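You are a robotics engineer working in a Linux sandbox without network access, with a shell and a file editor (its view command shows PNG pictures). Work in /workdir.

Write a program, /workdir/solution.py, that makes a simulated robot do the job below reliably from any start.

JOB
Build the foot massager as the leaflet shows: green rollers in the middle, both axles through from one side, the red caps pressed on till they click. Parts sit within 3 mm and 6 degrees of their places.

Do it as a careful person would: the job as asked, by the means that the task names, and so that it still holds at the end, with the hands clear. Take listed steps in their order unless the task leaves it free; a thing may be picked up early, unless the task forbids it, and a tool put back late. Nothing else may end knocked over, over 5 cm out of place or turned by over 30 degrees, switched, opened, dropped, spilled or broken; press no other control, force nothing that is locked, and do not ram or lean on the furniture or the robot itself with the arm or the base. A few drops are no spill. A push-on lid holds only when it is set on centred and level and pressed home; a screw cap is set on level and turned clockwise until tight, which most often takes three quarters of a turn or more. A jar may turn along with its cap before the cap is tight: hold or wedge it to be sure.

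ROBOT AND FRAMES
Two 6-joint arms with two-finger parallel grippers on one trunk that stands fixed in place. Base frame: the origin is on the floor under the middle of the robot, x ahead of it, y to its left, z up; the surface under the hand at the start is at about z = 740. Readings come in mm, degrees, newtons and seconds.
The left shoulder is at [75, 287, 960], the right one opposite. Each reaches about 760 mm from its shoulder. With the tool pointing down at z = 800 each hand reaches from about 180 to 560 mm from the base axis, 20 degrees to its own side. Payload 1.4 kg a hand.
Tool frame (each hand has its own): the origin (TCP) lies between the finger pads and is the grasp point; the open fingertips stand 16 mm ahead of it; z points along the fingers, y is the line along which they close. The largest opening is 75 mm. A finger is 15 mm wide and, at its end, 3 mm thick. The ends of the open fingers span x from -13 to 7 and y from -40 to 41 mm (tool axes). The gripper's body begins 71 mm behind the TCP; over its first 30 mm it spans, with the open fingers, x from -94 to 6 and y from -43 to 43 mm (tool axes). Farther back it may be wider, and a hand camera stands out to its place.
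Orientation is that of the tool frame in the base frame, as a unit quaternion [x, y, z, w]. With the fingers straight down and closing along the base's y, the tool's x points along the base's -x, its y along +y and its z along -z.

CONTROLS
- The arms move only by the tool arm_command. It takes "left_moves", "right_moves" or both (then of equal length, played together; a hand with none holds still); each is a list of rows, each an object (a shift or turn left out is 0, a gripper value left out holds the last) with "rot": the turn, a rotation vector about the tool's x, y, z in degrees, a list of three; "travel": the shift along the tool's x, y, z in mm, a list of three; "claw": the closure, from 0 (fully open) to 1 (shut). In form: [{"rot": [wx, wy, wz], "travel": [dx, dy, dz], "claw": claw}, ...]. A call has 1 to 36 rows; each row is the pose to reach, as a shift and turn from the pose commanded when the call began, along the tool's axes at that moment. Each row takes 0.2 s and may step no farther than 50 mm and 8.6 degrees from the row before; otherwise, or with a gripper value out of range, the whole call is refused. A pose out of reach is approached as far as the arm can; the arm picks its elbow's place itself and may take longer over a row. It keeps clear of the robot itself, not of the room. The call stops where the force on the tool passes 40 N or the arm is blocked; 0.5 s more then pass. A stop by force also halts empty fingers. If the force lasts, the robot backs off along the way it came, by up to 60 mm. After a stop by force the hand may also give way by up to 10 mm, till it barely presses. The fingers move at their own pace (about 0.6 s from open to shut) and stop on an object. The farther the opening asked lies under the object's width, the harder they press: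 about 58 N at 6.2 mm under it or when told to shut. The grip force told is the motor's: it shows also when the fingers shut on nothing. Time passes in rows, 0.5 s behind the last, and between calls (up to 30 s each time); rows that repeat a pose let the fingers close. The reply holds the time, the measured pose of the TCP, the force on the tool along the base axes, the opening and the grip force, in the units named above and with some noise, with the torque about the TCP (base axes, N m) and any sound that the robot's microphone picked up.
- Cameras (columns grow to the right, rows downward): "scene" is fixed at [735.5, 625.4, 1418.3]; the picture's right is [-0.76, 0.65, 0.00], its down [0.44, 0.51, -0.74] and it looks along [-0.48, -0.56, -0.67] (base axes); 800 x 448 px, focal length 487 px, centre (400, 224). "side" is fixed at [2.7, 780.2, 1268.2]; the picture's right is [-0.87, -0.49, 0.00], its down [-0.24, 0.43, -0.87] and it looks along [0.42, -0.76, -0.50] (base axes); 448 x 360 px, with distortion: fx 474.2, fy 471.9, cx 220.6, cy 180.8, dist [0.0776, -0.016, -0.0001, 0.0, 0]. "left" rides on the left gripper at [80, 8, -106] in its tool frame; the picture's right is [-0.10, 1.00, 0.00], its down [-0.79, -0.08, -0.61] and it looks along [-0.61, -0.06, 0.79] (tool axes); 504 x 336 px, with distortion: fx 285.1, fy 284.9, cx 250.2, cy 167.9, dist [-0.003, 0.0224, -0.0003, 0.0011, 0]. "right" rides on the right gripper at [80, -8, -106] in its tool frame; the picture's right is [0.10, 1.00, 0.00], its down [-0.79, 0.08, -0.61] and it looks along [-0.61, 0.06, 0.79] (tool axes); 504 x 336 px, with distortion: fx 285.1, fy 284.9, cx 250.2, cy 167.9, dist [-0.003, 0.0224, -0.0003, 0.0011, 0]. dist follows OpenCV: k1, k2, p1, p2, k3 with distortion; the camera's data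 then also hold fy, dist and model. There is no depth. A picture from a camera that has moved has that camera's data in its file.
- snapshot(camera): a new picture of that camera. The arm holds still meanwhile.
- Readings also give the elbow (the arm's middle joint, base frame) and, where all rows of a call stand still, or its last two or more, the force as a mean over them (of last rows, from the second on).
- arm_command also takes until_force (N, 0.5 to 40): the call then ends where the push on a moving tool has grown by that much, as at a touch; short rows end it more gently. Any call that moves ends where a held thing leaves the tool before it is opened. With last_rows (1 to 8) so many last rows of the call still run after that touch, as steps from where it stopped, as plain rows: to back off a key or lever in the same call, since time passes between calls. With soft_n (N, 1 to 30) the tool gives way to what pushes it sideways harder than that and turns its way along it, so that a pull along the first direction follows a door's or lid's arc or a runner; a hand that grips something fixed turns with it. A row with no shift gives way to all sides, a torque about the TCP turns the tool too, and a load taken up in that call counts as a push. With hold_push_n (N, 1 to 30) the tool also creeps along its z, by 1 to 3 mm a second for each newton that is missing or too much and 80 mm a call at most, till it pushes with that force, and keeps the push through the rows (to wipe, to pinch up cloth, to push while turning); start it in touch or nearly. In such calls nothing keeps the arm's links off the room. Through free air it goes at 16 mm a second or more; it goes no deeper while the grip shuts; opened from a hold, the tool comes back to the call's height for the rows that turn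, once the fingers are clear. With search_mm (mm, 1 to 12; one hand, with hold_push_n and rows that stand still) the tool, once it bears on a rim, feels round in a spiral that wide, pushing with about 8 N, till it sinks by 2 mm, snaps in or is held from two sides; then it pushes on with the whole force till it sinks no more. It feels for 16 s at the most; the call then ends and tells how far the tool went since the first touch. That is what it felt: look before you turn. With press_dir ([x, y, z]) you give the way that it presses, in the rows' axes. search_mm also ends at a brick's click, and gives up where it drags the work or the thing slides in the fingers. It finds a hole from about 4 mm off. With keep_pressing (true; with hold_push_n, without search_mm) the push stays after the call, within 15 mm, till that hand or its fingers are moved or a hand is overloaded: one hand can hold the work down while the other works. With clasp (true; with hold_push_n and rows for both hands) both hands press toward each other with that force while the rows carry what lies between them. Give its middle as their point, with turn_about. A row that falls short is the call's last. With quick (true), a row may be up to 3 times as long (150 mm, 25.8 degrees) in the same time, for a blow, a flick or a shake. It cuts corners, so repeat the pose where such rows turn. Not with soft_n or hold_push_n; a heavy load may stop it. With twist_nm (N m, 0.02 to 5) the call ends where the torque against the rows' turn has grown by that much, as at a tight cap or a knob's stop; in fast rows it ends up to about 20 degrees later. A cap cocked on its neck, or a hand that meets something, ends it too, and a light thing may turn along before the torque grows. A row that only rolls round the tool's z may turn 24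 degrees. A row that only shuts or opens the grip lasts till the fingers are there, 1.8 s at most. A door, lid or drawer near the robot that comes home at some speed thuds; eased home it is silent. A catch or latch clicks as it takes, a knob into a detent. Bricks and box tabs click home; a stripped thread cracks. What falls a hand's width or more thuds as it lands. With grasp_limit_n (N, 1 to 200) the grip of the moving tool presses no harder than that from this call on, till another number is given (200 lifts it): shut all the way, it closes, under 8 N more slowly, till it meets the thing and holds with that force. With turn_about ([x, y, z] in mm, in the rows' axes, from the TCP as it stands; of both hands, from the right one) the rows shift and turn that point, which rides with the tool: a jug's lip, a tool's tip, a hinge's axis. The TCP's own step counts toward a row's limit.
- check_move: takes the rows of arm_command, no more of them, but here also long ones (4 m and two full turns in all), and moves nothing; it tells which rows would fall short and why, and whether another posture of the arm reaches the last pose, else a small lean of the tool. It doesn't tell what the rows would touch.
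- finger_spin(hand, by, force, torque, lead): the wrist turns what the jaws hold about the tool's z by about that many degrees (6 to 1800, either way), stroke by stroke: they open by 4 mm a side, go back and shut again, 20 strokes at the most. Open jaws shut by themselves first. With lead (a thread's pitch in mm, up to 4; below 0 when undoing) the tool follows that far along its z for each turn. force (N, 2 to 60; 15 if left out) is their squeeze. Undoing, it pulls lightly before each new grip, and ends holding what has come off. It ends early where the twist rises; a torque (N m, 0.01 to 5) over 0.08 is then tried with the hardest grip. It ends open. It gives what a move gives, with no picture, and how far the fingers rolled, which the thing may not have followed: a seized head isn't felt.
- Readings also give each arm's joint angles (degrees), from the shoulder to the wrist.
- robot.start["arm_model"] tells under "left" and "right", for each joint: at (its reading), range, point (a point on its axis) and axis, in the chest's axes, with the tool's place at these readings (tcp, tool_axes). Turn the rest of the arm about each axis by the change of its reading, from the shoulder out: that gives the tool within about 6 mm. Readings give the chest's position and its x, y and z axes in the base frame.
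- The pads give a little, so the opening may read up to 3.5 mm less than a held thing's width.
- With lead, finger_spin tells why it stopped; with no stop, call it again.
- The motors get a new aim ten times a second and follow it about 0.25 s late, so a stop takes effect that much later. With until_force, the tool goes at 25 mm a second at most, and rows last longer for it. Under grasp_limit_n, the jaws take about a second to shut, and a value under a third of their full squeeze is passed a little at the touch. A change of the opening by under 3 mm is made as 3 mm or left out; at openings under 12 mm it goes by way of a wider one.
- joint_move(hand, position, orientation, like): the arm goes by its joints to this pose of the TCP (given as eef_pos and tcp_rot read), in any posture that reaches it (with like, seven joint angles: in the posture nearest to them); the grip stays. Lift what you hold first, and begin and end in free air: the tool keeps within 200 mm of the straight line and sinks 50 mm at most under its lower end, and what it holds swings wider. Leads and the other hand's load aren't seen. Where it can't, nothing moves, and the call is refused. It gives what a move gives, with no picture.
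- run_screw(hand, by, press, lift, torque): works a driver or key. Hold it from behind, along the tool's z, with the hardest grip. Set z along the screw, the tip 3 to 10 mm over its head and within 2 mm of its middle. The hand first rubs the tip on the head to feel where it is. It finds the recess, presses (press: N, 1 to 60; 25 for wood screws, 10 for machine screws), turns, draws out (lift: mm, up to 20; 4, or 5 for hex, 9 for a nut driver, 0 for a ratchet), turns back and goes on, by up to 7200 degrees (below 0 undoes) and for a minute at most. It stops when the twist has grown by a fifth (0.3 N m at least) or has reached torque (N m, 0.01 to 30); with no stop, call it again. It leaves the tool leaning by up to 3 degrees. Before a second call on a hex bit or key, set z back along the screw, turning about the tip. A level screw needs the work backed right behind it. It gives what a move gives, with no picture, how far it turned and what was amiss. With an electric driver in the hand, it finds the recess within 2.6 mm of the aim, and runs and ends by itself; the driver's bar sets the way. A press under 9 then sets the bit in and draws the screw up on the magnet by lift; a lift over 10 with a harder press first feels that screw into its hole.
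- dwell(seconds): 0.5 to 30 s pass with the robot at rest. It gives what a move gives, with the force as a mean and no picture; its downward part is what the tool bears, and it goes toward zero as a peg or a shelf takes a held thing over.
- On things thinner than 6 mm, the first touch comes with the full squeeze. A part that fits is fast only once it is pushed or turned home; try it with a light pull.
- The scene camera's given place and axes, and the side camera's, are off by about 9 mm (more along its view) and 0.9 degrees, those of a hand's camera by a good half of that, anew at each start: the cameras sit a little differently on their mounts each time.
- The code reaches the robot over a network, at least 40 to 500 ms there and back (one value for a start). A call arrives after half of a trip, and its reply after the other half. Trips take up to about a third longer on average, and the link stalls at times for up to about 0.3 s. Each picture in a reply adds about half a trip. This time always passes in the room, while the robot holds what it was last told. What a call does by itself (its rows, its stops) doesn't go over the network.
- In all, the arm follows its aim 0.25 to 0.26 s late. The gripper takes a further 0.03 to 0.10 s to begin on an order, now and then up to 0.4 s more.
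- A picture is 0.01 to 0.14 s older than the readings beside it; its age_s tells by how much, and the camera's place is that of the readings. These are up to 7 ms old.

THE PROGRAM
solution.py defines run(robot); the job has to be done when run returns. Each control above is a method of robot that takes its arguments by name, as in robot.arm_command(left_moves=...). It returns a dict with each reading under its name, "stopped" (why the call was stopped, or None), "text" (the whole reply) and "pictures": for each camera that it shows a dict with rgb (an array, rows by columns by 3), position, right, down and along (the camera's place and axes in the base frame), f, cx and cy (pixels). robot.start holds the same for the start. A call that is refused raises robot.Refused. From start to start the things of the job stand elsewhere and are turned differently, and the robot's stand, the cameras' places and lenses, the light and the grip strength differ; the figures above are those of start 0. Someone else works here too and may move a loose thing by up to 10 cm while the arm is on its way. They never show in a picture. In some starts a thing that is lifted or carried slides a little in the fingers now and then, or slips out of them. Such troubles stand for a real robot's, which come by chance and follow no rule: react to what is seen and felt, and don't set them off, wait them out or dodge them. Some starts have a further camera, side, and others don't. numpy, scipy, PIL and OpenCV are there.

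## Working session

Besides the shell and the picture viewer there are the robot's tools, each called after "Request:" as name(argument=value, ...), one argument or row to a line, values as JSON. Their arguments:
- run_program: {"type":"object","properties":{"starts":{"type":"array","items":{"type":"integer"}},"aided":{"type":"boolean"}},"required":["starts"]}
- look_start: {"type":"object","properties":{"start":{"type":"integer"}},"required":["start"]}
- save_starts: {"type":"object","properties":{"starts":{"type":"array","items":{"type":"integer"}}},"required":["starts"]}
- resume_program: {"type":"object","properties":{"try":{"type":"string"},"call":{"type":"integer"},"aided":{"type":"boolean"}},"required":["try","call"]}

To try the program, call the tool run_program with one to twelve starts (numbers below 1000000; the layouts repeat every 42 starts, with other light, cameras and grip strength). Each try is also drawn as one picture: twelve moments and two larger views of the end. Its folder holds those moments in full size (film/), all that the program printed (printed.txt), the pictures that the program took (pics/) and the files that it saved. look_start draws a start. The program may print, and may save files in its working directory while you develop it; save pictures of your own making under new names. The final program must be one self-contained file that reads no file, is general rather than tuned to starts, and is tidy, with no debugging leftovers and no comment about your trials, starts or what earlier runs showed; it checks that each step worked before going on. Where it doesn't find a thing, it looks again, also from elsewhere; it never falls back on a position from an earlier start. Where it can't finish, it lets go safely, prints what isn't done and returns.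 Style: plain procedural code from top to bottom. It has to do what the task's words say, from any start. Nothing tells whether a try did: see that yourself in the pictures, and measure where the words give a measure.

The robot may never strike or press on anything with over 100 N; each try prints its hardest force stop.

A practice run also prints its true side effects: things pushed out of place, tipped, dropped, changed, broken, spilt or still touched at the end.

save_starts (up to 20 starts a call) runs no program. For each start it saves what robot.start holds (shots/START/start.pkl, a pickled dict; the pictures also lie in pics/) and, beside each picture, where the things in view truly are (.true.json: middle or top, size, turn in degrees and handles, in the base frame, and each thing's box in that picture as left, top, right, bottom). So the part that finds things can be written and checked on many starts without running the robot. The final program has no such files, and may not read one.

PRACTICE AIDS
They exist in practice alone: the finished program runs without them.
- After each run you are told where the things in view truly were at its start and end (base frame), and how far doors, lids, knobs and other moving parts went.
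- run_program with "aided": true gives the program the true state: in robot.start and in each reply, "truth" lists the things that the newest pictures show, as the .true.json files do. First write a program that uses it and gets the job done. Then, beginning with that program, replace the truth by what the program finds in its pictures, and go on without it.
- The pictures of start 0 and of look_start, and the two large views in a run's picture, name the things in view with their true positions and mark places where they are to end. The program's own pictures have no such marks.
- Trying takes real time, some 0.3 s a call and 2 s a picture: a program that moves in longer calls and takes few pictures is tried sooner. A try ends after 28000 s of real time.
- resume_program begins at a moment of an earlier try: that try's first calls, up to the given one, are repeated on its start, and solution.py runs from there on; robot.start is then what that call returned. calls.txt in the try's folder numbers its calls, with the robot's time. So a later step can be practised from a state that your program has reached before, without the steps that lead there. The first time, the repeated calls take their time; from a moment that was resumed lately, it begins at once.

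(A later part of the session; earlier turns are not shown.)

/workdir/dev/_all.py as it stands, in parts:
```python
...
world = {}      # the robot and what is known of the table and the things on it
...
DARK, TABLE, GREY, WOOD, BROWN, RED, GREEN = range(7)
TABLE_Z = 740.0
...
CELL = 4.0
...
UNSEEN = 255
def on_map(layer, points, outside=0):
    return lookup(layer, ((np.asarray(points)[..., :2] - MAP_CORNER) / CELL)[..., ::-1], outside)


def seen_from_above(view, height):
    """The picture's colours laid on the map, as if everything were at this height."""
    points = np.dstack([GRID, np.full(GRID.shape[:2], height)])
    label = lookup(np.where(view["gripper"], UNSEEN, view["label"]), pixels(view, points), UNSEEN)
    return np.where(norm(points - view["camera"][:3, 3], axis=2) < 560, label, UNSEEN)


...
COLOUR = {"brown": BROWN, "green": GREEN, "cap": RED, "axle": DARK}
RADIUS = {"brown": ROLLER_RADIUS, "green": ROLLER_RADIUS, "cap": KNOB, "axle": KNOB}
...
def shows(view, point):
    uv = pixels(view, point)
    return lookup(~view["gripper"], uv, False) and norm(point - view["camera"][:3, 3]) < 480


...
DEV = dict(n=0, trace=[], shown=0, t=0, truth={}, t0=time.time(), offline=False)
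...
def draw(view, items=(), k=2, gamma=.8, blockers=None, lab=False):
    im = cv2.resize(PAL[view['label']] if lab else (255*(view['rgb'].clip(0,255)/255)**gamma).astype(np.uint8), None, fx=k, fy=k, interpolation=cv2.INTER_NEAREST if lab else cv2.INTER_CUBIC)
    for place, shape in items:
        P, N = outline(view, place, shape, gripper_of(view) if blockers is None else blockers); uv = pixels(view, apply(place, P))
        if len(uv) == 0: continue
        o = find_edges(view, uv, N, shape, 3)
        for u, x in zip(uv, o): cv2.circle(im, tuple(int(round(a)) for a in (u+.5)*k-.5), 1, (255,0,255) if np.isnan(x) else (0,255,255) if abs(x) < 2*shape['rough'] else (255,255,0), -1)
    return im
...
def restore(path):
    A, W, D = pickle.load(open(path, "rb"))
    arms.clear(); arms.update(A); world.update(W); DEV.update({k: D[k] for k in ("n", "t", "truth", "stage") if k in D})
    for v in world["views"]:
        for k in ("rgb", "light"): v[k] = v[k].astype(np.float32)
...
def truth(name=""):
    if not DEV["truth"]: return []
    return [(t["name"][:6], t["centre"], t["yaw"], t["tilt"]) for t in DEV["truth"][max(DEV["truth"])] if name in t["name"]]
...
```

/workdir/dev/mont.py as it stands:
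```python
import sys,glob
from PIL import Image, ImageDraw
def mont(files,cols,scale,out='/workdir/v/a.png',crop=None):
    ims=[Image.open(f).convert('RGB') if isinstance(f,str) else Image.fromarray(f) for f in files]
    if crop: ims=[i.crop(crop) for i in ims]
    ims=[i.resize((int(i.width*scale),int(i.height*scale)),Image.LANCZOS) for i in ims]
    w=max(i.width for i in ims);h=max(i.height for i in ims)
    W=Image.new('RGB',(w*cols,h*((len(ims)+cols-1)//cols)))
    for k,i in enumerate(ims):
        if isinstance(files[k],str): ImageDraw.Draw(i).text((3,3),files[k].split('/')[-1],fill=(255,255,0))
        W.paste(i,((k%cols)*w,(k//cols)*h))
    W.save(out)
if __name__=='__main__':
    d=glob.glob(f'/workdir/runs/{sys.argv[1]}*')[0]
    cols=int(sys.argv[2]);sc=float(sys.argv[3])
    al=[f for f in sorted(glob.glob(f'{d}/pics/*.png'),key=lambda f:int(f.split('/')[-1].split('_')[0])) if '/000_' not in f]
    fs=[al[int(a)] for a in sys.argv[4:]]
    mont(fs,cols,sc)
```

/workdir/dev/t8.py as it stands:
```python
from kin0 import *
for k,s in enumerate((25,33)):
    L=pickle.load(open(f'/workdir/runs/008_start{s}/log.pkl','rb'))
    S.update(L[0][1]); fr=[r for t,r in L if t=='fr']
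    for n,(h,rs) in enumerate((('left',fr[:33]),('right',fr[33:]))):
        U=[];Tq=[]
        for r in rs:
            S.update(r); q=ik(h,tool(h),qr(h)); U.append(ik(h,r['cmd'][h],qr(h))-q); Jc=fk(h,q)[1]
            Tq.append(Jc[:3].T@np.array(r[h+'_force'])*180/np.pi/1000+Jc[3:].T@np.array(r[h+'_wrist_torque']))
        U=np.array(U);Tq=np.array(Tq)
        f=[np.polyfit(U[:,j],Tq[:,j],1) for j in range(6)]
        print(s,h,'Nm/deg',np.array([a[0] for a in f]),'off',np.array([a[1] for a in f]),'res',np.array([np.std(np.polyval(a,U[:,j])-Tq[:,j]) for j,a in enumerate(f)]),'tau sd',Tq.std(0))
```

```bash
cd /workdir && cat src/e_motion.py src/c_vision.py
```

```text
# ---------------------------------------------------------------- moving

FRICTION = np.array([0.43, 0.7, 0.5, 0.35, 0.38, 0.38])     # degrees by which a joint trails its command
STIFFNESS = np.array([1.3, 1.25, 1.25, 0.3, 0.3, 0.3])      # N m for each further degree
CLEAR_HEIGHT = TABLE_Z + 72                                 # above everything but the leaflet
ARM_MARGIN = 25
SLAB_FRONT, SLAB_TOP = 172, 875                             # of the slab that carries the arms


def command(aims, hold=0):
    """Play commanded joint angles, given per hand in lists of one length. False if cut short."""
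    tracks = {hand: [arms[hand]["command"]] for hand in aims}
    for angles in zip(*aims.values()):
        legs = {hand: (tracks[hand][-1], forward(hand, q)) for hand, q in zip(aims, angles)}
        count = int(max(max(np.divide(gap_between(*leg), (45, 7))) for leg in legs.values())) + 1
        for hand, leg in legs.items():
            tracks[hand] += [between(*leg, (i + 1) / count) for i in range(count)]
    tracks = {hand: track[1:] + track[-1:] * hold for hand, track in tracks.items()}
    while any(tracks.values()):
        steps = {hand: [to_step(inv(arms[hand]["command"]) @ goal) for goal in track[:36]]
                 for hand, track in tracks.items()}
        count = min(len(list(itertools.takewhile(lambda step: norm(step[3:]) < 120, each))) for each in steps.values())
        moves = {hand + "_moves": [dict(travel=step[:3].tolist(), rot=step[3:].tolist(), claw=arms[hand]["claw"])
                                   for step in each[:count]] for hand, each in steps.items()}
        reply = note(world["robot"].arm_command(**moves))
        halted = reply["stopped"] or "out of reach" in reply["text"]
        if halted: say("HALT", reply["stopped"], [l for l in reply["text"].split("\n") if "reach" in l])  #D
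        for hand in aims:
            arm = arms[hand]
            arm["aim"] = arm["q"] + arm["droop"] if halted else aims[hand][-1]
            arm["command"] = forward(hand, arm["aim"]) if halted else tracks[hand][count - 1]
            tracks[hand] = tracks[hand][count:]
        if halted:
            return False
    return True


def led(hand, path):
    """Commands for a path of joint angles, each joint led by its friction."""
    arm = arms[hand]
    aims, way, passed = [], np.zeros(6), arm["q"].copy()
    for q in path:
        moving = abs(q - passed) > 0.08
        way[moving] = np.sign(q - passed)[moving]
        passed[moving] = q[moving]
        aims.append(q + arm["droop"] + FRICTION * way)
    return aims, way


def follow(hand, path, touching=False):
    """Go along a path of joint angles, and learn from a free move how far each joint droops."""
    arm = arms[hand]
    aims, way = led(hand, path)
    before = arm["q"]
    done = command({hand: aims}, hold=1)
    if done and not touching:
        short = path[-1] - arm["q"]
        arm["droop"] += 0.3 * np.clip(short, -1.5, 1.5) * (abs(arm["q"] - before) > 1)
    trace(hand, path, aims, way, before, touching)  #D
    return done


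def eased(count):
    share = np.arange(1, count + 1) / count
    return share * share * (3 - 2 * share)


def line(hand, q, goal, pace):
    """Joint angles along a straight line from q to a pose, about pace mm apart."""
    start = tool(hand, q)
    path = []
    for share in eased(int(max(np.divide(gap_between(start, goal), (pace, 4.5)))) + 2):
        q = joints_for(hand, between(start, goal, share), q)
        if q is None:
            raise Mishap("a place is out of reach")
        path.append(q)
    return path


def move(hand, goal, pace=10, touching=False):
    return follow(hand, line(hand, arms[hand]["q"], goal, pace), touching)


def focus(points=((0, 0, 0),), loose=(0, 0, 0)):
    """Weights that turn a step of the tool into errors in mm: of these points, but little along `loose`."""
    slack = (np.eye(3) - 0.75 * np.outer(loose, loose)) / np.sqrt(len(points))
    rows = [slack @ np.hstack([np.eye(3), -cross_matrix(point) * RAD]) for point in points]
    return np.vstack(rows + [0.4 * np.eye(6)[3:]])


def miss(hand, goal, weights=focus()):
    return norm(weights @ to_step(inv(tool(hand)) @ goal))


def nudged(hand, goal, weights=focus()):
    """The command for a pose close by.

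    A joint that goes on keeps the lead that it has needed so far. The elbow moves in jerks, so the
    other joints make small corrections without it.
    """
    arm = arms[hand]
    step = line(hand, arm["q"], goal, 50)[-1] - arm["q"]
    if abs(step[2]) < 0.5:
        now, axes, points = chain(hand, arm["q"] + arm["zero"])
        effect = weights @ np.kron(np.eye(2), now[:3, :3].T) @ jacobian(axes, points, now[:3, 3])
        step = np.insert(np.linalg.lstsq(np.delete(effect, 2, 1), effect @ step, rcond=None)[0], 2, 0)
    way = np.sign(step) * (abs(step) > 0.04)
    lead = arm["aim"] - arm["droop"] - arm["q"]
    lead = np.where(way == 0, np.clip(lead, -0.3 * FRICTION, 0.3 * FRICTION),
                    way * np.clip(way * lead, 0.7 * FRICTION, 1.3 * FRICTION + 0.1))
    return arm["q"] + step + arm["droop"] + lead


def nudge(hand, goal, weights=focus()):
    before = arms[hand]["q"]  #D
    done = command({hand: [nudged(hand, goal, weights)]}, hold=1)
    trace(hand, [joints_for(hand, goal, before)], [arms[hand]["aim"]], np.zeros(6), before, None)  #D
    return done


def settle(hand, goal, tolerance=1.0, weights=focus(), tries=8):
    """Correct what friction has left of a move, and tell whether the hand has come near enough."""
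    errors = [miss(hand, goal, weights)]  #D
    for _ in range(tries):
        if miss(hand, goal, weights) < tolerance or not nudge(hand, goal, weights):
            break
        errors += [miss(hand, goal, weights)]  #D
    say("   settle", hand, np.array(errors))  #D
    return miss(hand, goal, weights) < tolerance


def creep(hand, goal, step=8, lag=4, weights=focus()):
    """Go straight to a pose in short, corrected steps. False if something holds the hand up by lag mm."""
    start = tool(hand)
    count = int(gap_between(start, goal)[0] / step) + 1
    for i in range(count):
        place = between(start, goal, (i + 1) / count)
        if not nudge(hand, place, weights) or not settle(hand, place, lag, weights, 2):
            say("creep held up", i, count, tool(hand)[:3, 3] - place[:3, 3])  #D
            return False
    return True


def set_gap(hand, gap):
    arm = arms[hand]
    arm["claw"] = float(1 - gap / 75)
    note(world["robot"].arm_command(**{hand + "_moves": [dict(claw=arm["claw"])]}))


def swept(hand, gap=75):
    """Points on the hand and on what it holds, in the tool's frame."""
    held = arms[hand]["held"]
    if held is None:
        return hand_points(gap)
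    return np.vstack([hand_points(gap)] + [apply(held["grip"], corners[::3]) for corners, _ in held["shape"]["solids"]])


def in_the_open(points):
    """Whether these points keep off the robot's slab and the leaflet."""
    return not ((points[:, 0] < SLAB_FRONT) & (points[:, 2] < SLAB_TOP)).any() and clear_of_leaflet(points)


def aloft(points, height=CLEAR_HEIGHT):
    return points[:, 2].min() >= height and in_the_open(points)


def apart(hand, q, other=None):
    """The distance between the arms with this one at the joint angles q."""
    clouds = []
    for each, angles in ((hand, q), (OTHER[hand], arms[OTHER[hand]]["q"] if other is None else other)):
        now, _, joints = chain(each, angles + arms[each]["zero"], arms[each]["base"])
        bones = np.linspace(joints[2:5], [joints[3], joints[4], apply(now, (0, 0, -100))], 6).reshape(-1, 3)
        points = apply(now, swept(each))
        clouds.append(np.vstack([np.insert(bones, 3, 35, axis=1), np.insert(points, 3, 0, axis=1)]))
    first, second = clouds[0][:, None], clouds[1]
    return (norm(first[..., :3] - second[:, :3], axis=2) - first[..., 3] - second[:, 3]).min()


def raised(hand, place):
    """The pose above this one at which the hand is clear of the things on the table."""
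    return shift(z=max(0.0, CLEAR_HEIGHT + 6 - apply(place, swept(hand))[:, 2].min())) @ place


def way_up(hand):
    """Joint angles that lift the hand clear, and toward its shoulder if it cannot go straight up."""
    up = raised(hand, tool(hand))
    inward = turn(z=bearing(hand, up[:3, 3]))[:3, 0]
    for back in (0, 15, 40):
        with contextlib.suppress(Mishap):
            return line(hand, arms[hand]["q"], shift(*-back * inward) @ up, 12)
    raise Mishap("the " + hand + " hand cannot rise")


def swing(hand, start, end):
    """Joint angles from start to end, the shoulder drawn back on the way as far as needed, or None."""
    points = swept(hand)
    shares = eased(int(max(abs(end - start).max() / 5, gap_between(tool(hand, start), tool(hand, end))[0] / 30)) + 2)
    floor = min(CLEAR_HEIGHT, *(apply(tool(hand, q), points)[:, 2].min() for q in (start, end))) - 6
    margin = min(ARM_MARGIN, apart(hand, start) - 5)
    for back in range(0, 41, 5):
        path = [start + (end - start) * share - np.eye(6)[1] * back * np.sin(np.pi * share) for share in shares]
        if all(aloft(apply(tool(hand, q), points), floor) and apart(hand, q) > margin for q in path[1:-1]):
            return path
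    return None


def route(hand, goal):
    """Joint angles that lead up, across and down to a pose, or None."""
    path, over = [arms[hand]["q"]], raised(hand, goal)
    if gap_between(raised(hand, tool(hand)), tool(hand))[0] > 8:
        path += way_up(hand)
    end = joints_for(hand, over)
    across = swing(hand, path[-1], end) if end is not None and apart(hand, end) > ARM_MARGIN else None
    if across is None:
        return None
    return path[1:] + across + (line(hand, end, goal, 12) if over[2, 3] > goal[2, 3] else [])


def travel(hand, goal):
    path = route(hand, goal)
    if path is None:
        raise Mishap("there is no free way for the " + hand + " hand")
    arms[hand]["parked"] = False
    if not follow(hand, path):
        raise Mishap("the " + hand + " hand was stopped on its way")


def park(hand):
    """Take a hand out of the other's way, turned as what it holds allows."""
    if arms[hand]["parked"]:
        return
    for x, y, z, heading in ((270, 330, 920, 0), (320, 400, 940, 90), (300, 380, 980, 45), (270, 330, 1000, 0)):
        place = shift(x, SIDE[hand] * y, z) @ downward(SIDE[hand] * heading)
        if in_the_open(apply(place, swept(hand))) and route(hand, place):
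            break
    travel(hand, place)
    arms[hand]["parked"] = True


def bearing(hand, point):
    """The direction from a hand's shoulder to a point."""
    way = np.asarray(point)[:2] - arms[hand]["points"][0, :2]
    return np.arctan2(way[1], way[0]) / RAD


DETOURS = sorted(itertools.product((0, 20, -20, 45, -45), (0, 12, -12, 24, -24, 36), (0, 15, -15, 30, -30),
                                   (1, 0.85, 1.17)),
                 key=lambda d: np.square([d[0] / 15, d[1] / 12, d[2] / 12, (1 - d[3]) * 10]).sum())


def look(hand, target, heading, tilt, distance, off_axis=25, spare=()):
    """A picture of a point, seen at tilt from above toward heading or as nearly so as the arm can.

    The point is seen off_axis degrees from the fingers' direction; under 35 they cannot hide it.
    spare lists joint angles of the other arm for which room is to be left. A step that is tried
    again looks from a little elsewhere.
    """
    heading += (0, 12, -12, 24, -24)[world["failures"] % 5]
    ray = np.array([-np.sin(off_axis * RAD), 0, np.cos(off_axis * RAD)])
    points = swept(hand)
    for swerve, tip, lean, scale in DETOURS:
        place = (shift(*target) @ downward(heading + swerve, tilt + tip - off_axis, lean)
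                 @ shift(*-(mount(hand)[:3, 3] + ray * distance * scale)))
        in_front = (place @ mount(hand))[0, 3] > SLAB_FRONT - 25
        path = route(hand, place) if in_front and aloft(apply(place, points)) else None
        if path and all(apart(hand, path[-1], q) > ARM_MARGIN for q in spare):
            say("   look", hand, swerve, tip, lean, scale)  #D
            travel(hand, place)
            return snap(hand)
    return None


# ---------------------------------------------------------------- pictures

def prepare(hand, given):
    """Balance a picture on the blue of the table and sort its pixels by colour."""
    arm = arms[hand]
    rgb = np.asarray(given["rgb"], np.float32)
    smooth = cv2.GaussianBlur(rgb, (0, 0), 0.9) + 2
    red, blue = np.log(smooth[..., 0] / smooth[..., 1]), np.log(smooth[..., 2] / smooth[..., 1])
    lit = smooth[..., 1] > 45
    if "cast" in arm:
        table = lit & (np.hypot(red - arm["cast"][0], blue - arm["cast"][1]) < 0.08)
    else:
        table = lit & (blue - red > np.percentile((blue - red)[lit], 96) - 0.1)
    if "cast" not in arm or table.mean() > 0.15:
        found = np.array([np.median(red[table]), np.median(blue[table]), np.median(smooth[..., 1][table])])
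        arm["cast"] = 0.7 * arm.get("cast", found) + 0.3 * found
    red_cast, blue_cast = arm["cast"][0] + 0.19, arm["cast"][1] - 0.18
    red, blue = red - red_cast, blue - blue_cast
    label = np.full(red.shape, GREY, np.uint8)
    label[(blue - red > 0.2) & (blue > 0.05)] = TABLE
    label[(red - blue > 0.3) & (red > 0.05)] = WOOD
    label[(red > 0.12 - 0.52 * blue) & (red > 0.24) & (blue < -0.05)] = BROWN
    label[red > 0.58 - 0.25 * blue] = RED
    label[(red < -0.16) & (blue < -0.22)] = GREEN
    label[smooth.max(axis=2) < 18] = DARK
    q = inverse(hand, given_camera(given) @ inv(arm["mount"]), arm["q"])
    return aim(dict(hand=hand, label=label, q=arm["q"] if q is None else q + arm["play"],
                    fingers=fingers(arm["gap"]),
                    rgb=rgb * np.exp([-red_cast, 0, -blue_cast]).astype(np.float32),
                    light=smooth[..., 1] / np.float32(arm["cast"][2]),
                    focus=np.array([given["f"], given.get("fy", given["f"])]),
                    centre=np.array([given["cx"], given["cy"]]), dist=np.array(given.get("dist", np.zeros(5)))))


def aim(view):
    """Work out from the present calibration where a picture was taken."""
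    view["tool"] = tool(view["hand"], view["q"])
    view["camera"] = view["tool"] @ mount(view["hand"])
    view["eye"] = inv(view["camera"])
    return view


def mask_gripper(view):
    """Mark the hand's own fingers, whose glossy faces mirror the table."""
    own = area(view, view["tool"], view["fingers"]) | area(view, view["tool"], PALM)
    view["label"][(cv2.erode(own, np.ones((3, 3), np.uint8)) > 0) & (view["label"] == TABLE)] = GREY
    view["gripper"] = cv2.dilate(own, np.ones((9, 9), np.uint8)) > 0
    return view


def snap(hand):
    return mask_gripper(prepare(hand, world["robot"].snapshot(camera=hand)["pictures"][hand]))


def pixels(view, points):
    points = apply(view["eye"], points)
    depth = np.maximum(points[..., 2], 5.0)
    x, y = points[..., 0] / depth, points[..., 1] / depth
    k1, k2, p1, p2, k3 = view["dist"]
    r = np.minimum(x * x + y * y, 1.5)
    scale = 1 + r * (k1 + r * (k2 + r * k3))
    return np.stack([x * scale + 2 * p1 * x * y + p2 * (r + 2 * x * x),
                     y * scale + p1 * (r + 2 * y * y) + 2 * p2 * x * y], -1) * view["focus"] + view["centre"]


def lookup(image, uv, outside=0):
    """Values of an image at the nearest pixels."""
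    column, row = np.round(uv[..., 0]).astype(int), np.round(uv[..., 1]).astype(int)
    inside = (column >= 0) & (column < image.shape[1]) & (row >= 0) & (row < image.shape[0])
    return np.where(inside, image[row * inside, column * inside], outside)


def area(view, place, shape):
    """The pixels that a shape covers."""
    covered = np.zeros(view["label"].shape, np.uint8)
    for corners, _ in shape["solids"]:
        uv = np.round(np.clip(pixels(view, apply(place, corners)), -9999, 9999)).astype(np.int32)
        cv2.fillConvexPoly(covered, cv2.convexHull(uv), 1)
    return covered


def coloured(view, place, shape, blockers):
    """The share of a shape's pixels, apart from those of the blockers, that have its colour."""
    own = (area(view, place, shape) > 0) & ~view["gripper"]
    for blocker in blockers:
        own &= area(view, *blocker) == 0
    return np.isin(view["label"][own], shape["inside"]).sum() / (own.sum() + 20)


def hidden(view, points, blockers):
    """Which points lie behind one of the posed shapes."""
    behind = np.zeros(len(points), bool)
    for place, shape in blockers:
        origin = apply(inv(place), view["camera"][:3, 3])
        rays = apply(inv(place), points) - origin
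        for _, planes in shape["solids"]:
            rate = rays @ planes[:, :3].T + 1e-9
            crossing = (1.2 - planes[:, :3] @ origin - planes[:, 3]) / rate
            behind |= np.where(rate < 0, crossing, 0).max(1) < np.where(rate > 0, crossing, 1).min(1)
    return behind


# ---------------------------------------------------------------- fitting outlines

NUDGES = np.array([to_pose(0.01 * row) for row in np.vstack([np.zeros(6), np.eye(6)])])
VIEW_ERROR = np.diag(np.square([0.7, 0.7, 0.7, 0.15, 0.15, 0.15]))


def outline(view, place, shape, blockers=()):
    """The visible points of a shape's outline, in its own frame, with their normals in the picture."""
    hulls = []
    for corners, _ in shape["solids"]:
        uv = pixels(view, apply(place, corners))
        order = cv2.convexHull(uv.astype(np.float32), returnPoints=False)[:, 0]
        edge = np.roll(uv[order], -1, 0) - uv[order]
        length = np.maximum(norm(edge, axis=1), 1e-6)
        hulls.append((corners[order], uv[order], length, edge[:, ::-1] * [1, -1] / length[:, None]))
    points, normals = [], []
    for i, (corners, _, length, normal) in enumerate(hulls):
        ends = np.cumsum(length)
        along = np.arange(0, ends[-1], max(3.0, ends[-1] / 400))
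        k = np.searchsorted(ends, along)
        share = ((ends[k] - along) / length[k])[:, None]
        point = corners[k] * share + np.roll(corners, -1, 0)[k] * (1 - share)
        beyond = pixels(view, apply(place, point)) + 2 * normal[k]
        keep = np.ones(len(k), bool)
        for j, (_, uv, _, out) in enumerate(hulls):
            if j != i:
                keep &= (beyond @ out.T - (uv * out).sum(1)).max(1) > 1
        points.append(point[keep])
        normals.append(normal[k][keep])
    points, normals = np.concatenate(points), np.concatenate(normals)
    placed = apply(place, points)
    keep = ~hidden(view, placed, blockers) & (lookup(view["light"], pixels(view, placed)) > 0)
    return points[keep], normals[keep]


def find_edges(view, uv, normals, shape, reach):
    """Along each normal, the offset of the nearest change from an inside to an outside colour."""
    steps = np.arange(-reach - 4, reach + 4.1, 0.5)
    lines = (uv[:, None] + steps[:, None] * normals[:, None]).astype(np.float32)
    label = lookup(view["label"], lines, 255)
    count = len(steps) - 16
    within, without = np.isin(label, shape["inside"]), np.isin(label, shape["outside"])
    votes = np.minimum(sum(within[:, i:i + count].astype(int) for i in range(1, 6)),
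                       sum(without[:, i:i + count].astype(int) for i in range(11, 16)))
    sharp = sum(within[:, i:i + count].astype(int) + without[:, 16 - i:16 - i + count] for i in range(1, 8))
    score = np.where(votes >= 4, sharp - 4 * abs(steps[8:-8]) / reach, -9)
    best = score.argmax(1)
    rows = np.arange(len(uv))
    colour = cv2.remap(view["rgb"], lines[..., 0], lines[..., 1], cv2.INTER_LINEAR)
    window = colour[rows[:, None], best[:, None] + np.arange(2, 15)]
    window = window - 0.85 * window.mean(2, keepdims=True)
    first, last = window[:, :2].mean(1, keepdims=True), window[:, -2:].mean(1, keepdims=True)
    share = ((window - last) * (first - last)).sum(2) / (((first - last) ** 2).sum(2) + 1e-6)
    offset = steps[best + 3] - 0.25 + 0.5 * np.clip(share[:, 1:-1], -0.2, 1.2).sum(1)
    return np.where(score[rows, best] > -9, offset, np.nan)


def clearance(points, bodies):
    """Roughly the least distance from these points to the posed shapes."""
    least = 50.0
    for place, shape in bodies:
        local = apply(inv(place), points)
        for corners, planes in shape["solids"]:
            near = local[((local > corners.min(0) - least) & (local < corners.max(0) + least)).all(1)]
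            least = (near @ planes[:, :3].T + planes[:, 3]).max(1).min(initial=max(least, 0))
            if least <= 0:
                return 0.0
    return least


def gripper_of(view):
    return [(view["tool"], view["fingers"]), (view["tool"], PALM)]


def fit(view, place, shape, spread, reaches, blockers=None):
    """Move a shape until its outline lies on the picture's edges.

    spread says how far it may move along and about its own axes, reaches how many pixels away
    edges are sought in each round. Gives the pose, the number of outline points that lie on an
    edge, their share beside those that the colours contradict and the pose's information matrix.
    """
    blockers = gripper_of(view) if blockers is None else blockers
    prior, stiff = place, np.diag(1 / np.square(spread))
    for reach in reaches:
        points, normals = outline(view, place, shape, blockers)
        uv = pixels(view, apply(place, points))
        offset = find_edges(view, uv, normals, shape, reach) if len(points) else np.array([])
        seen = ~np.isnan(offset)
        wrong = (np.isin(lookup(view["label"], uv - 3 * normals), shape["outside"])
                 | np.isin(lookup(view["label"], uv + 4 * normals), shape["inside"]))
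        if seen.sum() < 6:
            return dict(place=prior, agree=0, share=0.0, information=np.zeros((6, 6)))
        points, normals = points[seen], normals[seen]
        target = (uv[seen] * normals).sum(1) + offset[seen]
        scale = max(shape["rough"], reach / 5)
        for _ in range(4):
            nudged = place @ NUDGES
            now = (pixels(view, points @ nudged[:, :3, :3].transpose(0, 2, 1) + nudged[:, None, :3, 3]) * normals).sum(2)
            slope, error = (now[1:] - now[0]) / 0.01, target - now[0]
            weight = 1 / (1 + (error / scale) ** 2) / (2.5 * scale) ** 2
            information = (slope * weight) @ slope.T
            pull = slope @ (error * weight) - stiff @ to_step(inv(prior) @ place)
            place = place @ to_pose(np.linalg.solve(information + stiff, pull))
    near = abs(error) < 2 * scale
    wrong[seen] = ~near
    return dict(place=place, agree=near.sum(), share=near.sum() / (near.sum() + wrong.sum()), information=information)


def fuse(place, spread, fits):
    """Join fits that began at the same pose, allowing for an error in each camera's place."""
    stiff = np.diag(1 / np.square(spread))
    total, pull = stiff.copy(), np.zeros(6)
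    for found in fits:
        soften = inv(np.eye(6) + found["information"] @ VIEW_ERROR)
        total += soften @ found["information"]
        pull += soften @ (found["information"] + stiff) @ to_step(inv(place) @ found["place"])
    return place @ to_pose(np.linalg.solve(total, pull))


def slide(view, place, shape, reach):
    """Shift a shape, at its height, to where it covers its own colour best. Also gives a score."""
    body = area(view, place, shape)
    if body.sum() < 20:
        return place, -np.inf
    rim = cv2.dilate(body, np.ones((11, 11), np.uint8)) - body
    x, y, width, height = cv2.boundingRect(body + rim)
    own = (np.isin(view["label"], shape["inside"]) & ~view["gripper"]).astype(np.float32)
    foreign = (np.isin(view["label"], shape["outside"]) & ~view["gripper"]).astype(np.float32)
    score = 0
    for image, stencil in ((0.5 * own - foreign, body), (0.5 * (foreign - own), rim)):
        image = np.pad(image, reach)[y:y + height + 2 * reach, x:x + width + 2 * reach]
        score = score + cv2.matchTemplate(image, stencil[y:y + height, x:x + width].astype(np.float32), cv2.TM_CCORR)
    row, column = np.unravel_index(score.argmax(), score.shape)
    ray = apply(view["eye"], place[:3, 3])
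    ray[:2] += (np.array([column, row]) - reach) / view["focus"] * ray[2]
    ray = view["camera"][:3, :3] @ ray
    origin = view["camera"][:3, 3]
    return pose(place[:3, :3], origin + ray * (place[2, 3] - origin[2]) / ray[2]), score.max() / body.sum()
```

```bash
cd /workdir && ./lg 041_start5 | awk -F'[[ ]' '$2>=85 && $2<=215' | cut -c1-220 | grep -v -e '   look ' | head -150
```

```text
[86 199s] frame seen right 142 1.00 [-0.1  1.1  0.3 -0.2 -0.2  0.1]
[86 199s] misfits [1, 1, 3, 1, 8, 1, 3, 1, 1, 2, 2, 3, 0, 0, 2, 0, 1, 3, 2, 2, 3, 2, 1, 5, 2] [array([-0.2, -0.2,  1.6,  2. , -0.9,  3.9]), array([-0.2,  0.9, -0.4,  4.1, -0.6, -6.9])]
[86 199s] TRUTH frame [353.0, 133.0, 767.0] -110.0 
[92 217s] close look brown 126 0.78 2 [ 0.1  1.1  3.7  0.   0.  -0.7]
[94 221s]    settle right [2.6 0.4]
[98 226s]    settle right [2.5 0.8]
[99 228s] shut right 43.00
[99 228s] grasped 0.00 [ 0.   0.2 -1.  -0.1 -0.2 -0.3]
[103 236s] TEXT ['stopped in row 11 (right hand): the held thing left the tool; the commanded pose is now the measured one']
[103 236s] HALT stopped in row 11 (right hand): the held thing left the tool; the commanded pose is now the measured one []
[103 236s] MISHAP the right hand was stopped on its way 
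[111 252s] relay brown right [376.2 137.7 781. ] [ 0.2  0.4 -0.9] [ 236.  -148.   770.1] [ 0.   0.4 -0.9]
[120 269s] shut right 42.80
[132 300s] MISHAP the brown part had to be laid afresh 
[140 321s] close look brown 128 0.82 2 [ 1.2  1.2  1.1  0.   0.  -1.8]
[145 329s] shut right 43.00
[145 329s] grasped 0.00 [-0.1  0.7 -1.5  0.1  0.1  0.1]
[149 338s] TEXT ['stopped in row 14 (right hand): the held thing left the tool; the commanded pose is now the measured one']
[149 338s] HALT stopped in row 14 (right hand): the held thing left the tool; the commanded pose is now the measured one []
[149 338s] MISHAP the right hand was stopped on its way 
[157 355s] relay brown right [383.7 157.8 781.3] [ 0.1  0.4 -0.9] [ 368.  -264.   770.1] [ 0.1  0.4 -0.9]
[160 363s]    settle right [2.1 0.6]
[162 365s]    settle right [4.6 2.8]
[165 369s]    settle right [8.  4.3 4.2]
[165 369s] creep held up 1 5 [1.3 1.7 3.6]
[173 386s] MISHAP the brown part had to be laid afresh 
[175 390s] relay brown right [384.1 158.9 781.3] [ 0.1  0.4 -0.9] [ 368.  -264.   770.1] [ 0.1  0.4 -0.9]
[179 398s]    settle right [6.2 2. ]
[185 406s] shut right 42.80
[189 417s]    settle right [3.8 1.6]
[200 441s] MISHAP the brown part had to be laid afresh 
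[207 456s] close look brown 133 0.82 2 [ -2.2   4.7   6.6   0.    0.  -17. ]
[209 461s]    settle right [2.7 1.1]
[211 463s]    settle right [6.8 0.9]
[214 468s] shut right 43.00
[214 468s] grasped 0.00 [-0.6  1.1 -0.7  0.2  0.1 -0. ]
```

```bash
cd /workdir && ./lg 041_start31 | awk -F'[[ ]' '($2>=205 && $2<=335) || $2==35 || $2==34' | cut -c1-260 | grep -v -e '   look ' | head -70; grep 'identify axle' runs/041_start31/log.txt | cut -c1-200; grep -e ' parts ' runs/041_start31/log.txt | cut -c1-900
```

```text
[34 58s] frame seen right 218 0.99 [-1.5  1.  -0.1  0.1 -0.4 -0.1]
[230 385s] MISHAP no axle part is to be seen 
[234 391s] frame seen right 138 0.94 [-0.9 -1.  -0.4 -0.3 -0.  -0. ]
[236 392s] frame seen right 163 0.98 [ 0.3  0.3 -0.5 -0.  -0.2 -0.1]
[236 392s]    seated brown [-40.6  33. ] 34 0.89 [ 1.6  0.4 -0.   0.   0.   0.3] 
[236 392s]    seated brown [41.4 33. ] 48 0.92 [-2.4  0.3 -0.1  0.  -0.1  0.8] 
[236 392s]    seated green [-3.7 33. ] 69 1.00 [ 0.9  0.8 -0.1 -0.   0.  -0.1] 
[268 444s] MISHAP no axle part is to be seen 
[272 451s] frame seen right 167 0.93 [-0.3 -0.2  0.2 -0.2 -0.1 -0. ]
[274 453s] frame seen right 135 0.89 [ 1.3 -0.   0.  -0.2  0.   0.1]
[274 453s]    seated brown [-43.6  33. ] 35 0.90 [ 4.6 -0.  -0.   0.   0.  -0.4] 
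[274 453s]    seated brown [42.5 33. ] 52 1.00 [-3.5  0.4 -0.   0.  -0.  -0.2] 
[274 453s]    seated green [-2.4 33. ] 106 1.00 [-1.3  1.1 -0.1  0.  -0.1  0.2] 
[286 483s] close look axle 271 0.75 2 [-10.4  -4.1  -1.   -0.   -2.    2.1]
[288 486s]    settle left [1.6 0.4]
[292 490s]    settle left [1.5 0.5]
[293 491s] shut left 6.80
[293 491s] grasped 0.00 [ 0.1 -0.2 -0.2 -0.1  0.   0. ]
[301 504s] MISHAP the axle part hasn't come up with the fingers 
[306 515s] frame seen right 135 0.95 [-1.  -0.1  0.  -0.3  0.1  0. ]
[308 517s] frame seen right 128 0.97 [ 0.5 -1.  -1.  -0.4 -0.2  0. ]
[308 517s]    seated brown [-40.9  33. ] 30 0.86 [ 1.9 -0.4 -0.   0.   0.   0.2] 
[308 517s]    seated brown [41.7 33. ] 38 0.72 [-2.7  0.6 -0.1 -0.  -0.   1. ] 
[308 517s]    seated green [-3.4 33. ] 57 1.00 [ 0.9  0.8 -0.1  0.  -0.  -0.5] 
[314 528s] close look axle 345 0.97 2 [ 1.1 -0.6  6.5  0.  -0.3 -0.4]
[321 537s]    settle left [2.  1.8 1.8 0.8]
[322 538s] shut left 20.80
[322 538s] grasped 0.00 [ 0.5  0.5 -0.8  0.2 -0.1 -0. ]
[327 548s] frame seen right 119 0.98 [-1.3 -0.4  0.1 -0.4  0.2  0.3]
[327 548s] held seen 0 1 29 1.00 1 [ 0.7  0.1 -0.8 -0.   0.5  0.7]
[49 93s]    identify axle [ 216. -204.  758.] 2 105 0.39 0 [ 224.1 -193.5  758.9] [-0.1 10.   0.1]
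[49 93s]    identify axle [212. 356. 758.] 2 108 0.40 0 [220.9 343.5 759.5] [ -0.  -10.    0.4]
[49 93s]    identify axle [216. 164. 758.] 2 106 0.40 0 [223.  176.2 759.2] [-0.2 10.   0.3]
[49 93s]    identify axle [216. -40. 758.] 2 109 0.40 0 [223.6 -52.7 759.3] [  0.1 -10.    0.3]
[49 93s]    identify axle [216.  -8. 758.] 2 106 0.40 0 [223.3 -24.1 758.6] [  0.1 -10.    0.3]
[49 93s]    identify axle [212. 376. 758.] 2 109 0.40 0 [220.8 361.1 759.7] [ -0.  -10.    0.5]
[49 93s]    identify axle [208. 604. 758.] 1 58 0.39 0 [218.4 595.4 758.8] [  0.1 -10.   -0. ]
[49 93s]    identify axle [ 220. -388.  758.] 1 55 0.40 0 [ 226.7 -381.6  759.4] [-0.1 10.   0. ]
[49 93s]    identify axle [216. 184. 758.] 2 110 0.40 0 [222.6 194.4 759.8] [-0.3 10.   0.7]
[49 93s]    identify axle [212. 216. 758.] 2 109 0.41 0 [222.1 226.1 759.6] [-0.1 10.  -0.2]
[49 93s]    identify axle [ 216. -144.  758.] 2 95 0.40 0 [ 224.7 -127.1  758. ] [-0.1 10.   0.1]
[49 93s]    identify axle [216.  36. 758.] 1 56 0.41 0 [222.9  21.5 759.1] [  0.1 -10.    0.3]
[205 349s]    identify axle [212. -40. 758.] 1 20 0.17 0 [217.4 -31.6 758. ] [5.4 8.4 0. ]
[205 349s]    identify axle [224. 148. 758.] 1 40 0.45 0 [235.5 143.3 755.7] [  0.6 -10.    0. ]
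[205 349s]    identify axle [228. 128. 758.] 1 27 0.36 0 [229.  118.1 758. ] [ 1.  -9.9  0. ]
[205 349s]    identify axle [212. -20. 758.] 1 11 0.09 0 [218.3 -12.2 758. ] [6.3 7.8 0. ]
[205 349s]    identify axle [212.   0. 758.] 1 12 0.09 0 [218.5   7.6 758. ] [6.5 7.6 0. ]
[205 349s]    identify axle [224.  96. 758.] 1 27 0.43 0 [234.7  87.1 756.4] [  0.7 -10.   -0. ]
[205 349s]    identify axle [388. 300. 758.] 1 39 0.49 0 [397.1 309.3 759.1] [ 0.3 10.   0. ]
[205 349s]    identify axle [240. -48. 758.] 2 32 0.48 0 [243.4 -32.  755.7] [-0.1 10.   0. ]
[205 349s]    identify axle [212.  80. 758.] 1 11 0.19 0 [219.8  73.7 758. ] [ 7.8 -6.3  0. ]
[205 349s]    identify axle [240.  60. 758.] 2 9 0.15 0 [248.5  54.8 758. ] [ 8.5 -5.2  0. ]
[205 349s]    identify axle [212.  20. 758.] 1 8 0.06 0 [218.7  27.4 758. ] [6.7 7.4 0. ]
[230 385s]    identify axle [216. 312. 758.] 2 111 0.40 0 [223.7 301.9 759.7] [ -0.1 -10.    0.6]
[230 385s]    identify axle [216. 352. 758.] 2 113 0.40 0 [223.5 339.9 759.8] [ -0.1 -10.    0.6]
[230 385s]    identify axle [216. 604. 758.] 1 58 0.39 0 [216.3 594.  758. ] [  0.3 -10.    0. ]
[230 385s]    identify axle [216. 332. 758.] 2 112 0.40 0 [223.5 319.8 760. ] [ -0.1 -10.    0.8]
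[230 385s]    identify axle [216. 584. 758.] 1 58 0.39 0 [216.3 574.  758. ] [  0.3 -10.    0. ]
[230 385s]    identify axle [216. 136. 758.] 2 112 0.40 0 [224.3 150.5 759.8] [-0.2 10.   0.5]
[230 385s]    identify axle [216.  76. 758.] 1 57 0.40 0 [224.7  92.  759.6] [-0.2 10.   0.4]
[230 385s]    identify axle [216. 192. 758.] 2 111 0.40 0 [223.9 202.4 759.2] [-0.2 10.   0.2]
[230 385s]    identify axle [216.  52. 758.] 1 54 0.41 0 [225.4  42.6 760. ] [ -0.1 -10.    0.7]
[230 385s]    identify axle [216. 160. 758.] 2 113 0.40 0 [224.  174.2 759.8] [-0.2 10.   0.5]
[230 385s]    identify axle [216.  32. 758.] 1 57 0.42 0 [224.9  15.8 758.3] [  0.1 -10.    0.1]
[230 385s]    identify axle [216.   8. 758.] 1 58 0.41 0 [224.9  -9.5 759.7] [ -0.  -10.    0.5]
[243 408s]    identify axle [228. 340. 758.] 1 40 0.38 0 [233.9 326.5 756.6] [  0.1 -10.   -0.1]
[243 408s]    identify axle [212.  32. 758.] 1 16 0.15 0 [214.1  41.8 758. ] [2.1 9.8 0. ]
[243 408s]    identify axle [232. 320. 758.] 1 41 0.38 0 [232. 310. 758.] [ -0. -10.   0.]
[243 408s]    identify axle [232.  80. 758.] 1 36 0.40 0 [233.   89.9 758. ] [1.  9.9 0. ]
[243 408s]    identify axle [220.  48. 758.] 1 42 0.41 0 [240.7  57.6 754.8] [-0.  10.   0.1]
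[243 408s]    identify axle [236.  28. 758.] 2 44 0.43 0 [241.9  36.9 757.4] [-0.1 10.   0. ]
[243 408s]    identify axle [236.  60. 758.] 2 13 0.26 0 [244.9  55.5 758. ] [ 8.9 -4.5  0. ]
[243 408s]    identify axle [224.  96. 758.] 1 5 0.06 0 [230.1  88.1 758. ] [ 6.1 -7.9  0. ]
[243 408s]    identify axle [232. 156. 758.] 2 49 0.34 0 [232.3 166.  758. ] [ 0.3 10.   0. ]
[243 408s]    identify axle [212.  -4. 758.] 2 22 0.10 0 [218.3   3.8 758. ] [6.3 7.8 0. ]
[243 408s]    identify axle [356. 300. 758.] 1 56 0.71 1 [343.5 311.1 756.7] [-0.2 10.   0.2]
[268 444s]    identify axle [220. -20. 758.] 2 106 0.41 0 [225.6 -34.9 759.2] [  0.  -10.    0.4]
[268 444s]    identify axle [ 220. -168.  758.] 2 100 0.40 0 [ 226.7 -157.2  758.4] [-0.1 10.  -0. ]
[268 444s]    identify axle [220. 288. 758.] 2 105 0.40 0 [224.6 278.  758.4] [  0.1 -10.    0. ]
[268 444s]    identify axle [220.  68. 758.] 1 61 0.41 0 [225.8  53.8 759.7] [ -0.  -10.    0.6]
[268 444s]    identify axle [ 220. -148.  758.] 2 97 0.39 0 [ 226.9 -140.   758.2] [-0.2 10.   0.2]
[268 444s]    identify axle [220. 136. 758.] 2 111 0.41 0 [225.2 152.2 758.5] [-0.1 10.   0. ]
[268 444s]    identify axle [220. -60. 758.] 2 99 0.41 0 [226.  -69.9 758.5] [  0.1 -10.   -0. ]
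[268 444s]    identify axle [ 224. -408.  758.] 1 57 0.40 0 [ 229.7 -397.9  759.2] [-0.1 10.   0.1]
[268 444s]    identify axle [216.  36. 758.] 1 56 0.41 0 [225.9  49.7 759.3] [-0.2 10.   0.2]
[268 444s]    identify axle [220.  96. 758.] 1 64 0.43 0 [225.3  85.1 760.2] [ -0.1 -10.    0.9]
[268 444s]    identify axle [220.   8. 758.] 2 101 0.40 0 [225.3  -9.4 759.4] [  0.  -10.    0.4]
[268 444s]    identify axle [220. -96. 758.] 2 89 0.40 0 [ 220.8 -106.   758. ] [  0.8 -10.    0. ]
[281 472s]    identify axle [236. 144. 758.] 1 40 0.41 0 [243.3 131.3 757.9] [  0.5 -10.    0.6]
[281 472s]    identify axle [240. -20. 758.] 2 41 0.43 0 [244.9  -3.9 756.4] [-0.2 10.  -0.1]
[281 472s]    identify axle [232.  96. 758.] 2 35 0.40 0 [244.3  82.3 757. ] [  0.4 -10.    0.6]
[281 472s]    identify axle [216. 140. 758.] 1 12 0.14 0 [218.1 130.2 758. ] [ 2.1 -9.8  0. ]
[281 472s]    identify axle [232. 116. 758.] 2 74 0.40 0 [239.7  94.4 747.9] [  0.2 -10.    0.1]
[281 472s]    identify axle [240.   0. 758.] 2 43 0.43 0 [245.   13.1 757.5] [-0.1 10.  -0.1]
[281 472s]    identify axle [228.  56. 758.] 1 29 0.32 0 [229.   46.1 758. ] [ 1.  -9.9  0. ]
[281 472s]    identify axle [224.  80. 758.] 2 24 0.21 0 [231.6  73.5 758. ] [ 7.6 -6.5  0. ]
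[281 472s]    identify axle [244. -52. 758.] 2 77 0.41 0 [239.1 -46.5 745.1] [-0.1 10.  -0.2]
[281 472s]    identify axle [224.  36. 758.] 1 28 0.32 0 [225.3  26.1 758. ] [ 1.3 -9.9  0. ]
[281 472s]    identify axle [336. 304. 758.] 1 33 0.66 1 [337.8 321.1 760.4] [ 1.2  9.9 -0.1]
[281 472s]    identify axle [380. 300. 758.] 1 55 0.80 1 [395.4 317.  763.2] [ 0.3 10.  -0.4]
[301 504s]    identify axle [348. 460. 758.] 2 223 0.97 2 [343.2 452.5 757.7] [  0.1 -10.   -0.1]
[301 504s]    identify axle [232. 104. 758.] 1 15 0.33 0 [233.3 113.9 758. ] [1.3 9.9 0. ]
[301 504s]    identify axle [232. 296. 758.] 1 38 0.40 0 [232.8 286.  758. ] [  0.8 -10.    0. ]
[301 504s]    identify axle [396. 460. 758.] 2 136 0.77 2 [398.7 453.  757.9] [  0.1 -10.    0. ]
[301 504s]    identify axle [236. 124. 758.] 2 37 0.41 0 [242.7 139.  756.1] [-0.2 10.  -0.2]
[301 504s]    identify axle [212. 292. 758.] 1 13 0.11 0 [221.9 293.6 758. ] [9.9 1.6 0. ]
[301 504s]    identify axle [236. 144. 758.] 2 44 0.43 0 [230.9 138.5 734.1] [ 0.2 10.   0.1]
[301 504s]    identify axle [232. 276. 758.] 1 35 0.39 0 [232.8 266.  758. ] [  0.8 -10.    0. ]
[301 504s]    identify axle [236. 236. 758.] 1 40 0.40 0 [241.1 248.1 756.8] [-0.1 10.   0.1]
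[301 504s]    identify axle [236. 192. 758.] 1 44 0.41 0 [242.2 203.1 758. ] [-0.2 10.  -0.2]
[49 93s] parts [('brown', array([524.9, -66. , 770.5]), 87), ('brown', array([ 449.1, -207.1,  767.9]), 90), ('brown', array([ 522.8, -137.4,  771.1]), 90), ('brown', array([ 448.1, -139. ,  771.8]), 88), ('green', array([447.8, -66.8, 771.4]), 91), ('green', array([ 524.5, -207. ,  768.6]), 91), ('cap', array([ 387.7, -107.7,  759.1]), 90), ('cap', array([ 388.3, -168. ,  757.2]), 91)]
```

```bash
cd /workdir && cat /tmp/t8.py; cat > /tmp/u1.py <<'E'
import sys; sys.path.insert(0,'/workdir/dev')
from lib import *
restore(glob.glob('/workdir/runs/041_start31/state_studied.pkl')[0]); world['failures']=0
views=world['views']; kind='axle'
height, size = TABLE_Z + RADIUS[kind] + 7, RADIUS[kind] / CELL
vs = [dict(view, label=np.where((view["label"] == GREY) & (view["light"] < 0.6), DARK, view["label"])) for view in views]
labels = np.array([seen_from_above(view, height) for view in vs])
share = (labels == COLOUR[kind]).sum(0) / ((labels != UNSEEN).sum(0) + 0.3)
patches = cv2.GaussianBlur(share, (0, 0), 0.5 * size) - 0.9 * cv2.GaussianBlur(share, (0, 0), 1.5 * size)
print(truth('steel'))
T=DEV['truth']
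for k in sorted(T)[:30]:
    for t in T[k]:
        if 'steel' in t['name']: print(k,t['centre'],t['yaw']); break
a=np.hstack([share, np.clip(patches*3,0,1)])
b=np.hstack([np.clip(world['room']/60,0,1), np.clip(world['stock']/60,0,1)])
im=(np.vstack([a,b])*255).astype(np.uint8)
Image.fromarray(cv2.resize(im,None,fx=2,fy=2,interpolation=cv2.INTER_NEAREST)).save('/tmp/a.png')
for y in (300,450,460): print(y,[round(float(on_map(patches,np.array([x,y]))),2) for x in range(330,410,8)])
v=[v for v in views if shows(v,np.array([370,455,758.]))]
print(len(v))
Image.fromarray(np.vstack([np.hstack([draw(x,k=1),draw(x,k=1,lab=True)]) for x in v[:2]])).save('/tmp/b.png')
E
python3 /tmp/u1.py
```

```text
import sys; sys.path.insert(0,'/workdir/dev')
from lib import *
import lib
lib.say=lambda *a:None
seen=set()
for f in sorted(glob.glob('/workdir/runs/0[34][0-9]*/state_studied.pkl'))[::-1]:
    s=f.split('/')[-2].split('start')[1]
    if s in seen: continue
    seen.add(s)
    world.clear(); restore(f); world['failures']=0
    old=world['parts']; world['parts']=[]; t=time.time()
    try:
        for k in SHAPES: register(world['views'],k)
    except KeyError as e: print(s,'old',e); continue
    new=world['parts']
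    diff=[]
    for p in new:
        o=min((q for q in old if q['kind']==p['kind']),key=lambda q:norm(middle_of(q)-middle_of(p)))
        d=norm(middle_of(o)-middle_of(p))
        if d>1.5 or abs(p['place'][:3,0]@o['place'][:3,0])<0.99: diff.append((p['kind'],round(d,1),p['place'][:3,0],o['place'][:3,0]))
    print(s,len(old),len(new),round(time.time()-t,1),diff)
[('steel ', [354.0, 371.0, 760.0], 0.0, 90), ('steel ', [408.0, 371.0, 760.0], 0.0, 90)]
0 [354.0, 371.0, 760.0] 0.0
1 [354.0, 371.0, 760.0] 0.0
2 [354.0, 371.0, 760.0] 0.0
3 [354.0, 371.0, 760.0] 0.0
4 [354.0, 371.0, 760.0] 0.0
5 [354.0, 371.0, 760.0] 0.0
6 [354.0, 371.0, 760.0] 0.0
7 [354.0, 371.0, 760.0] 0.0
8 [354.0, 371.0, 760.0] 0.0
9 [354.0, 371.0, 760.0] 0.0
10 [354.0, 371.0, 760.0] 0.0
11 [354.0, 371.0, 760.0] 0.0
12 [354.0, 371.0, 760.0] 0.0
13 [354.0, 371.0, 760.0] 0.0
14 [354.0, 371.0, 760.0] 0.0
15 [354.0, 371.0, 760.0] 0.0
16 [354.0, 371.0, 760.0] 0.0
17 [354.0, 371.0, 760.0] 0.0
18 [354.0, 371.0, 760.0] 0.0
19 [354.0, 371.0, 760.0] 0.0
20 [354.0, 371.0, 760.0] 0.0
21 [354.0, 371.0, 760.0] 0.0
22 [354.0, 371.0, 760.0] 0.0
23 [354.0, 371.0, 760.0] 0.0
24 [354.0, 371.0, 760.0] 0.0
25 [354.0, 371.0, 760.0] 0.0
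26 [354.0, 371.0, 760.0] 0.0
27 [354.0, 371.0, 760.0] 0.0
28 [354.0, 371.0, 760.0] 0.0
29 [354.0, 371.0, 760.0] 0.0
300 [0.03, 0.02, 0.01, 0.02, 0.01, 0.02, 0.03, 0.04, -0.0, 0.01]
450 [0.01, 0.01, -0.0, -0.03, -0.05, -0.05, -0.03, 0.03, 0.02, -0.02]
460 [0.11, 0.24, 0.32, 0.14, -0.05, -0.07, -0.03, 0.2, 0.28, 0.27]
2
```

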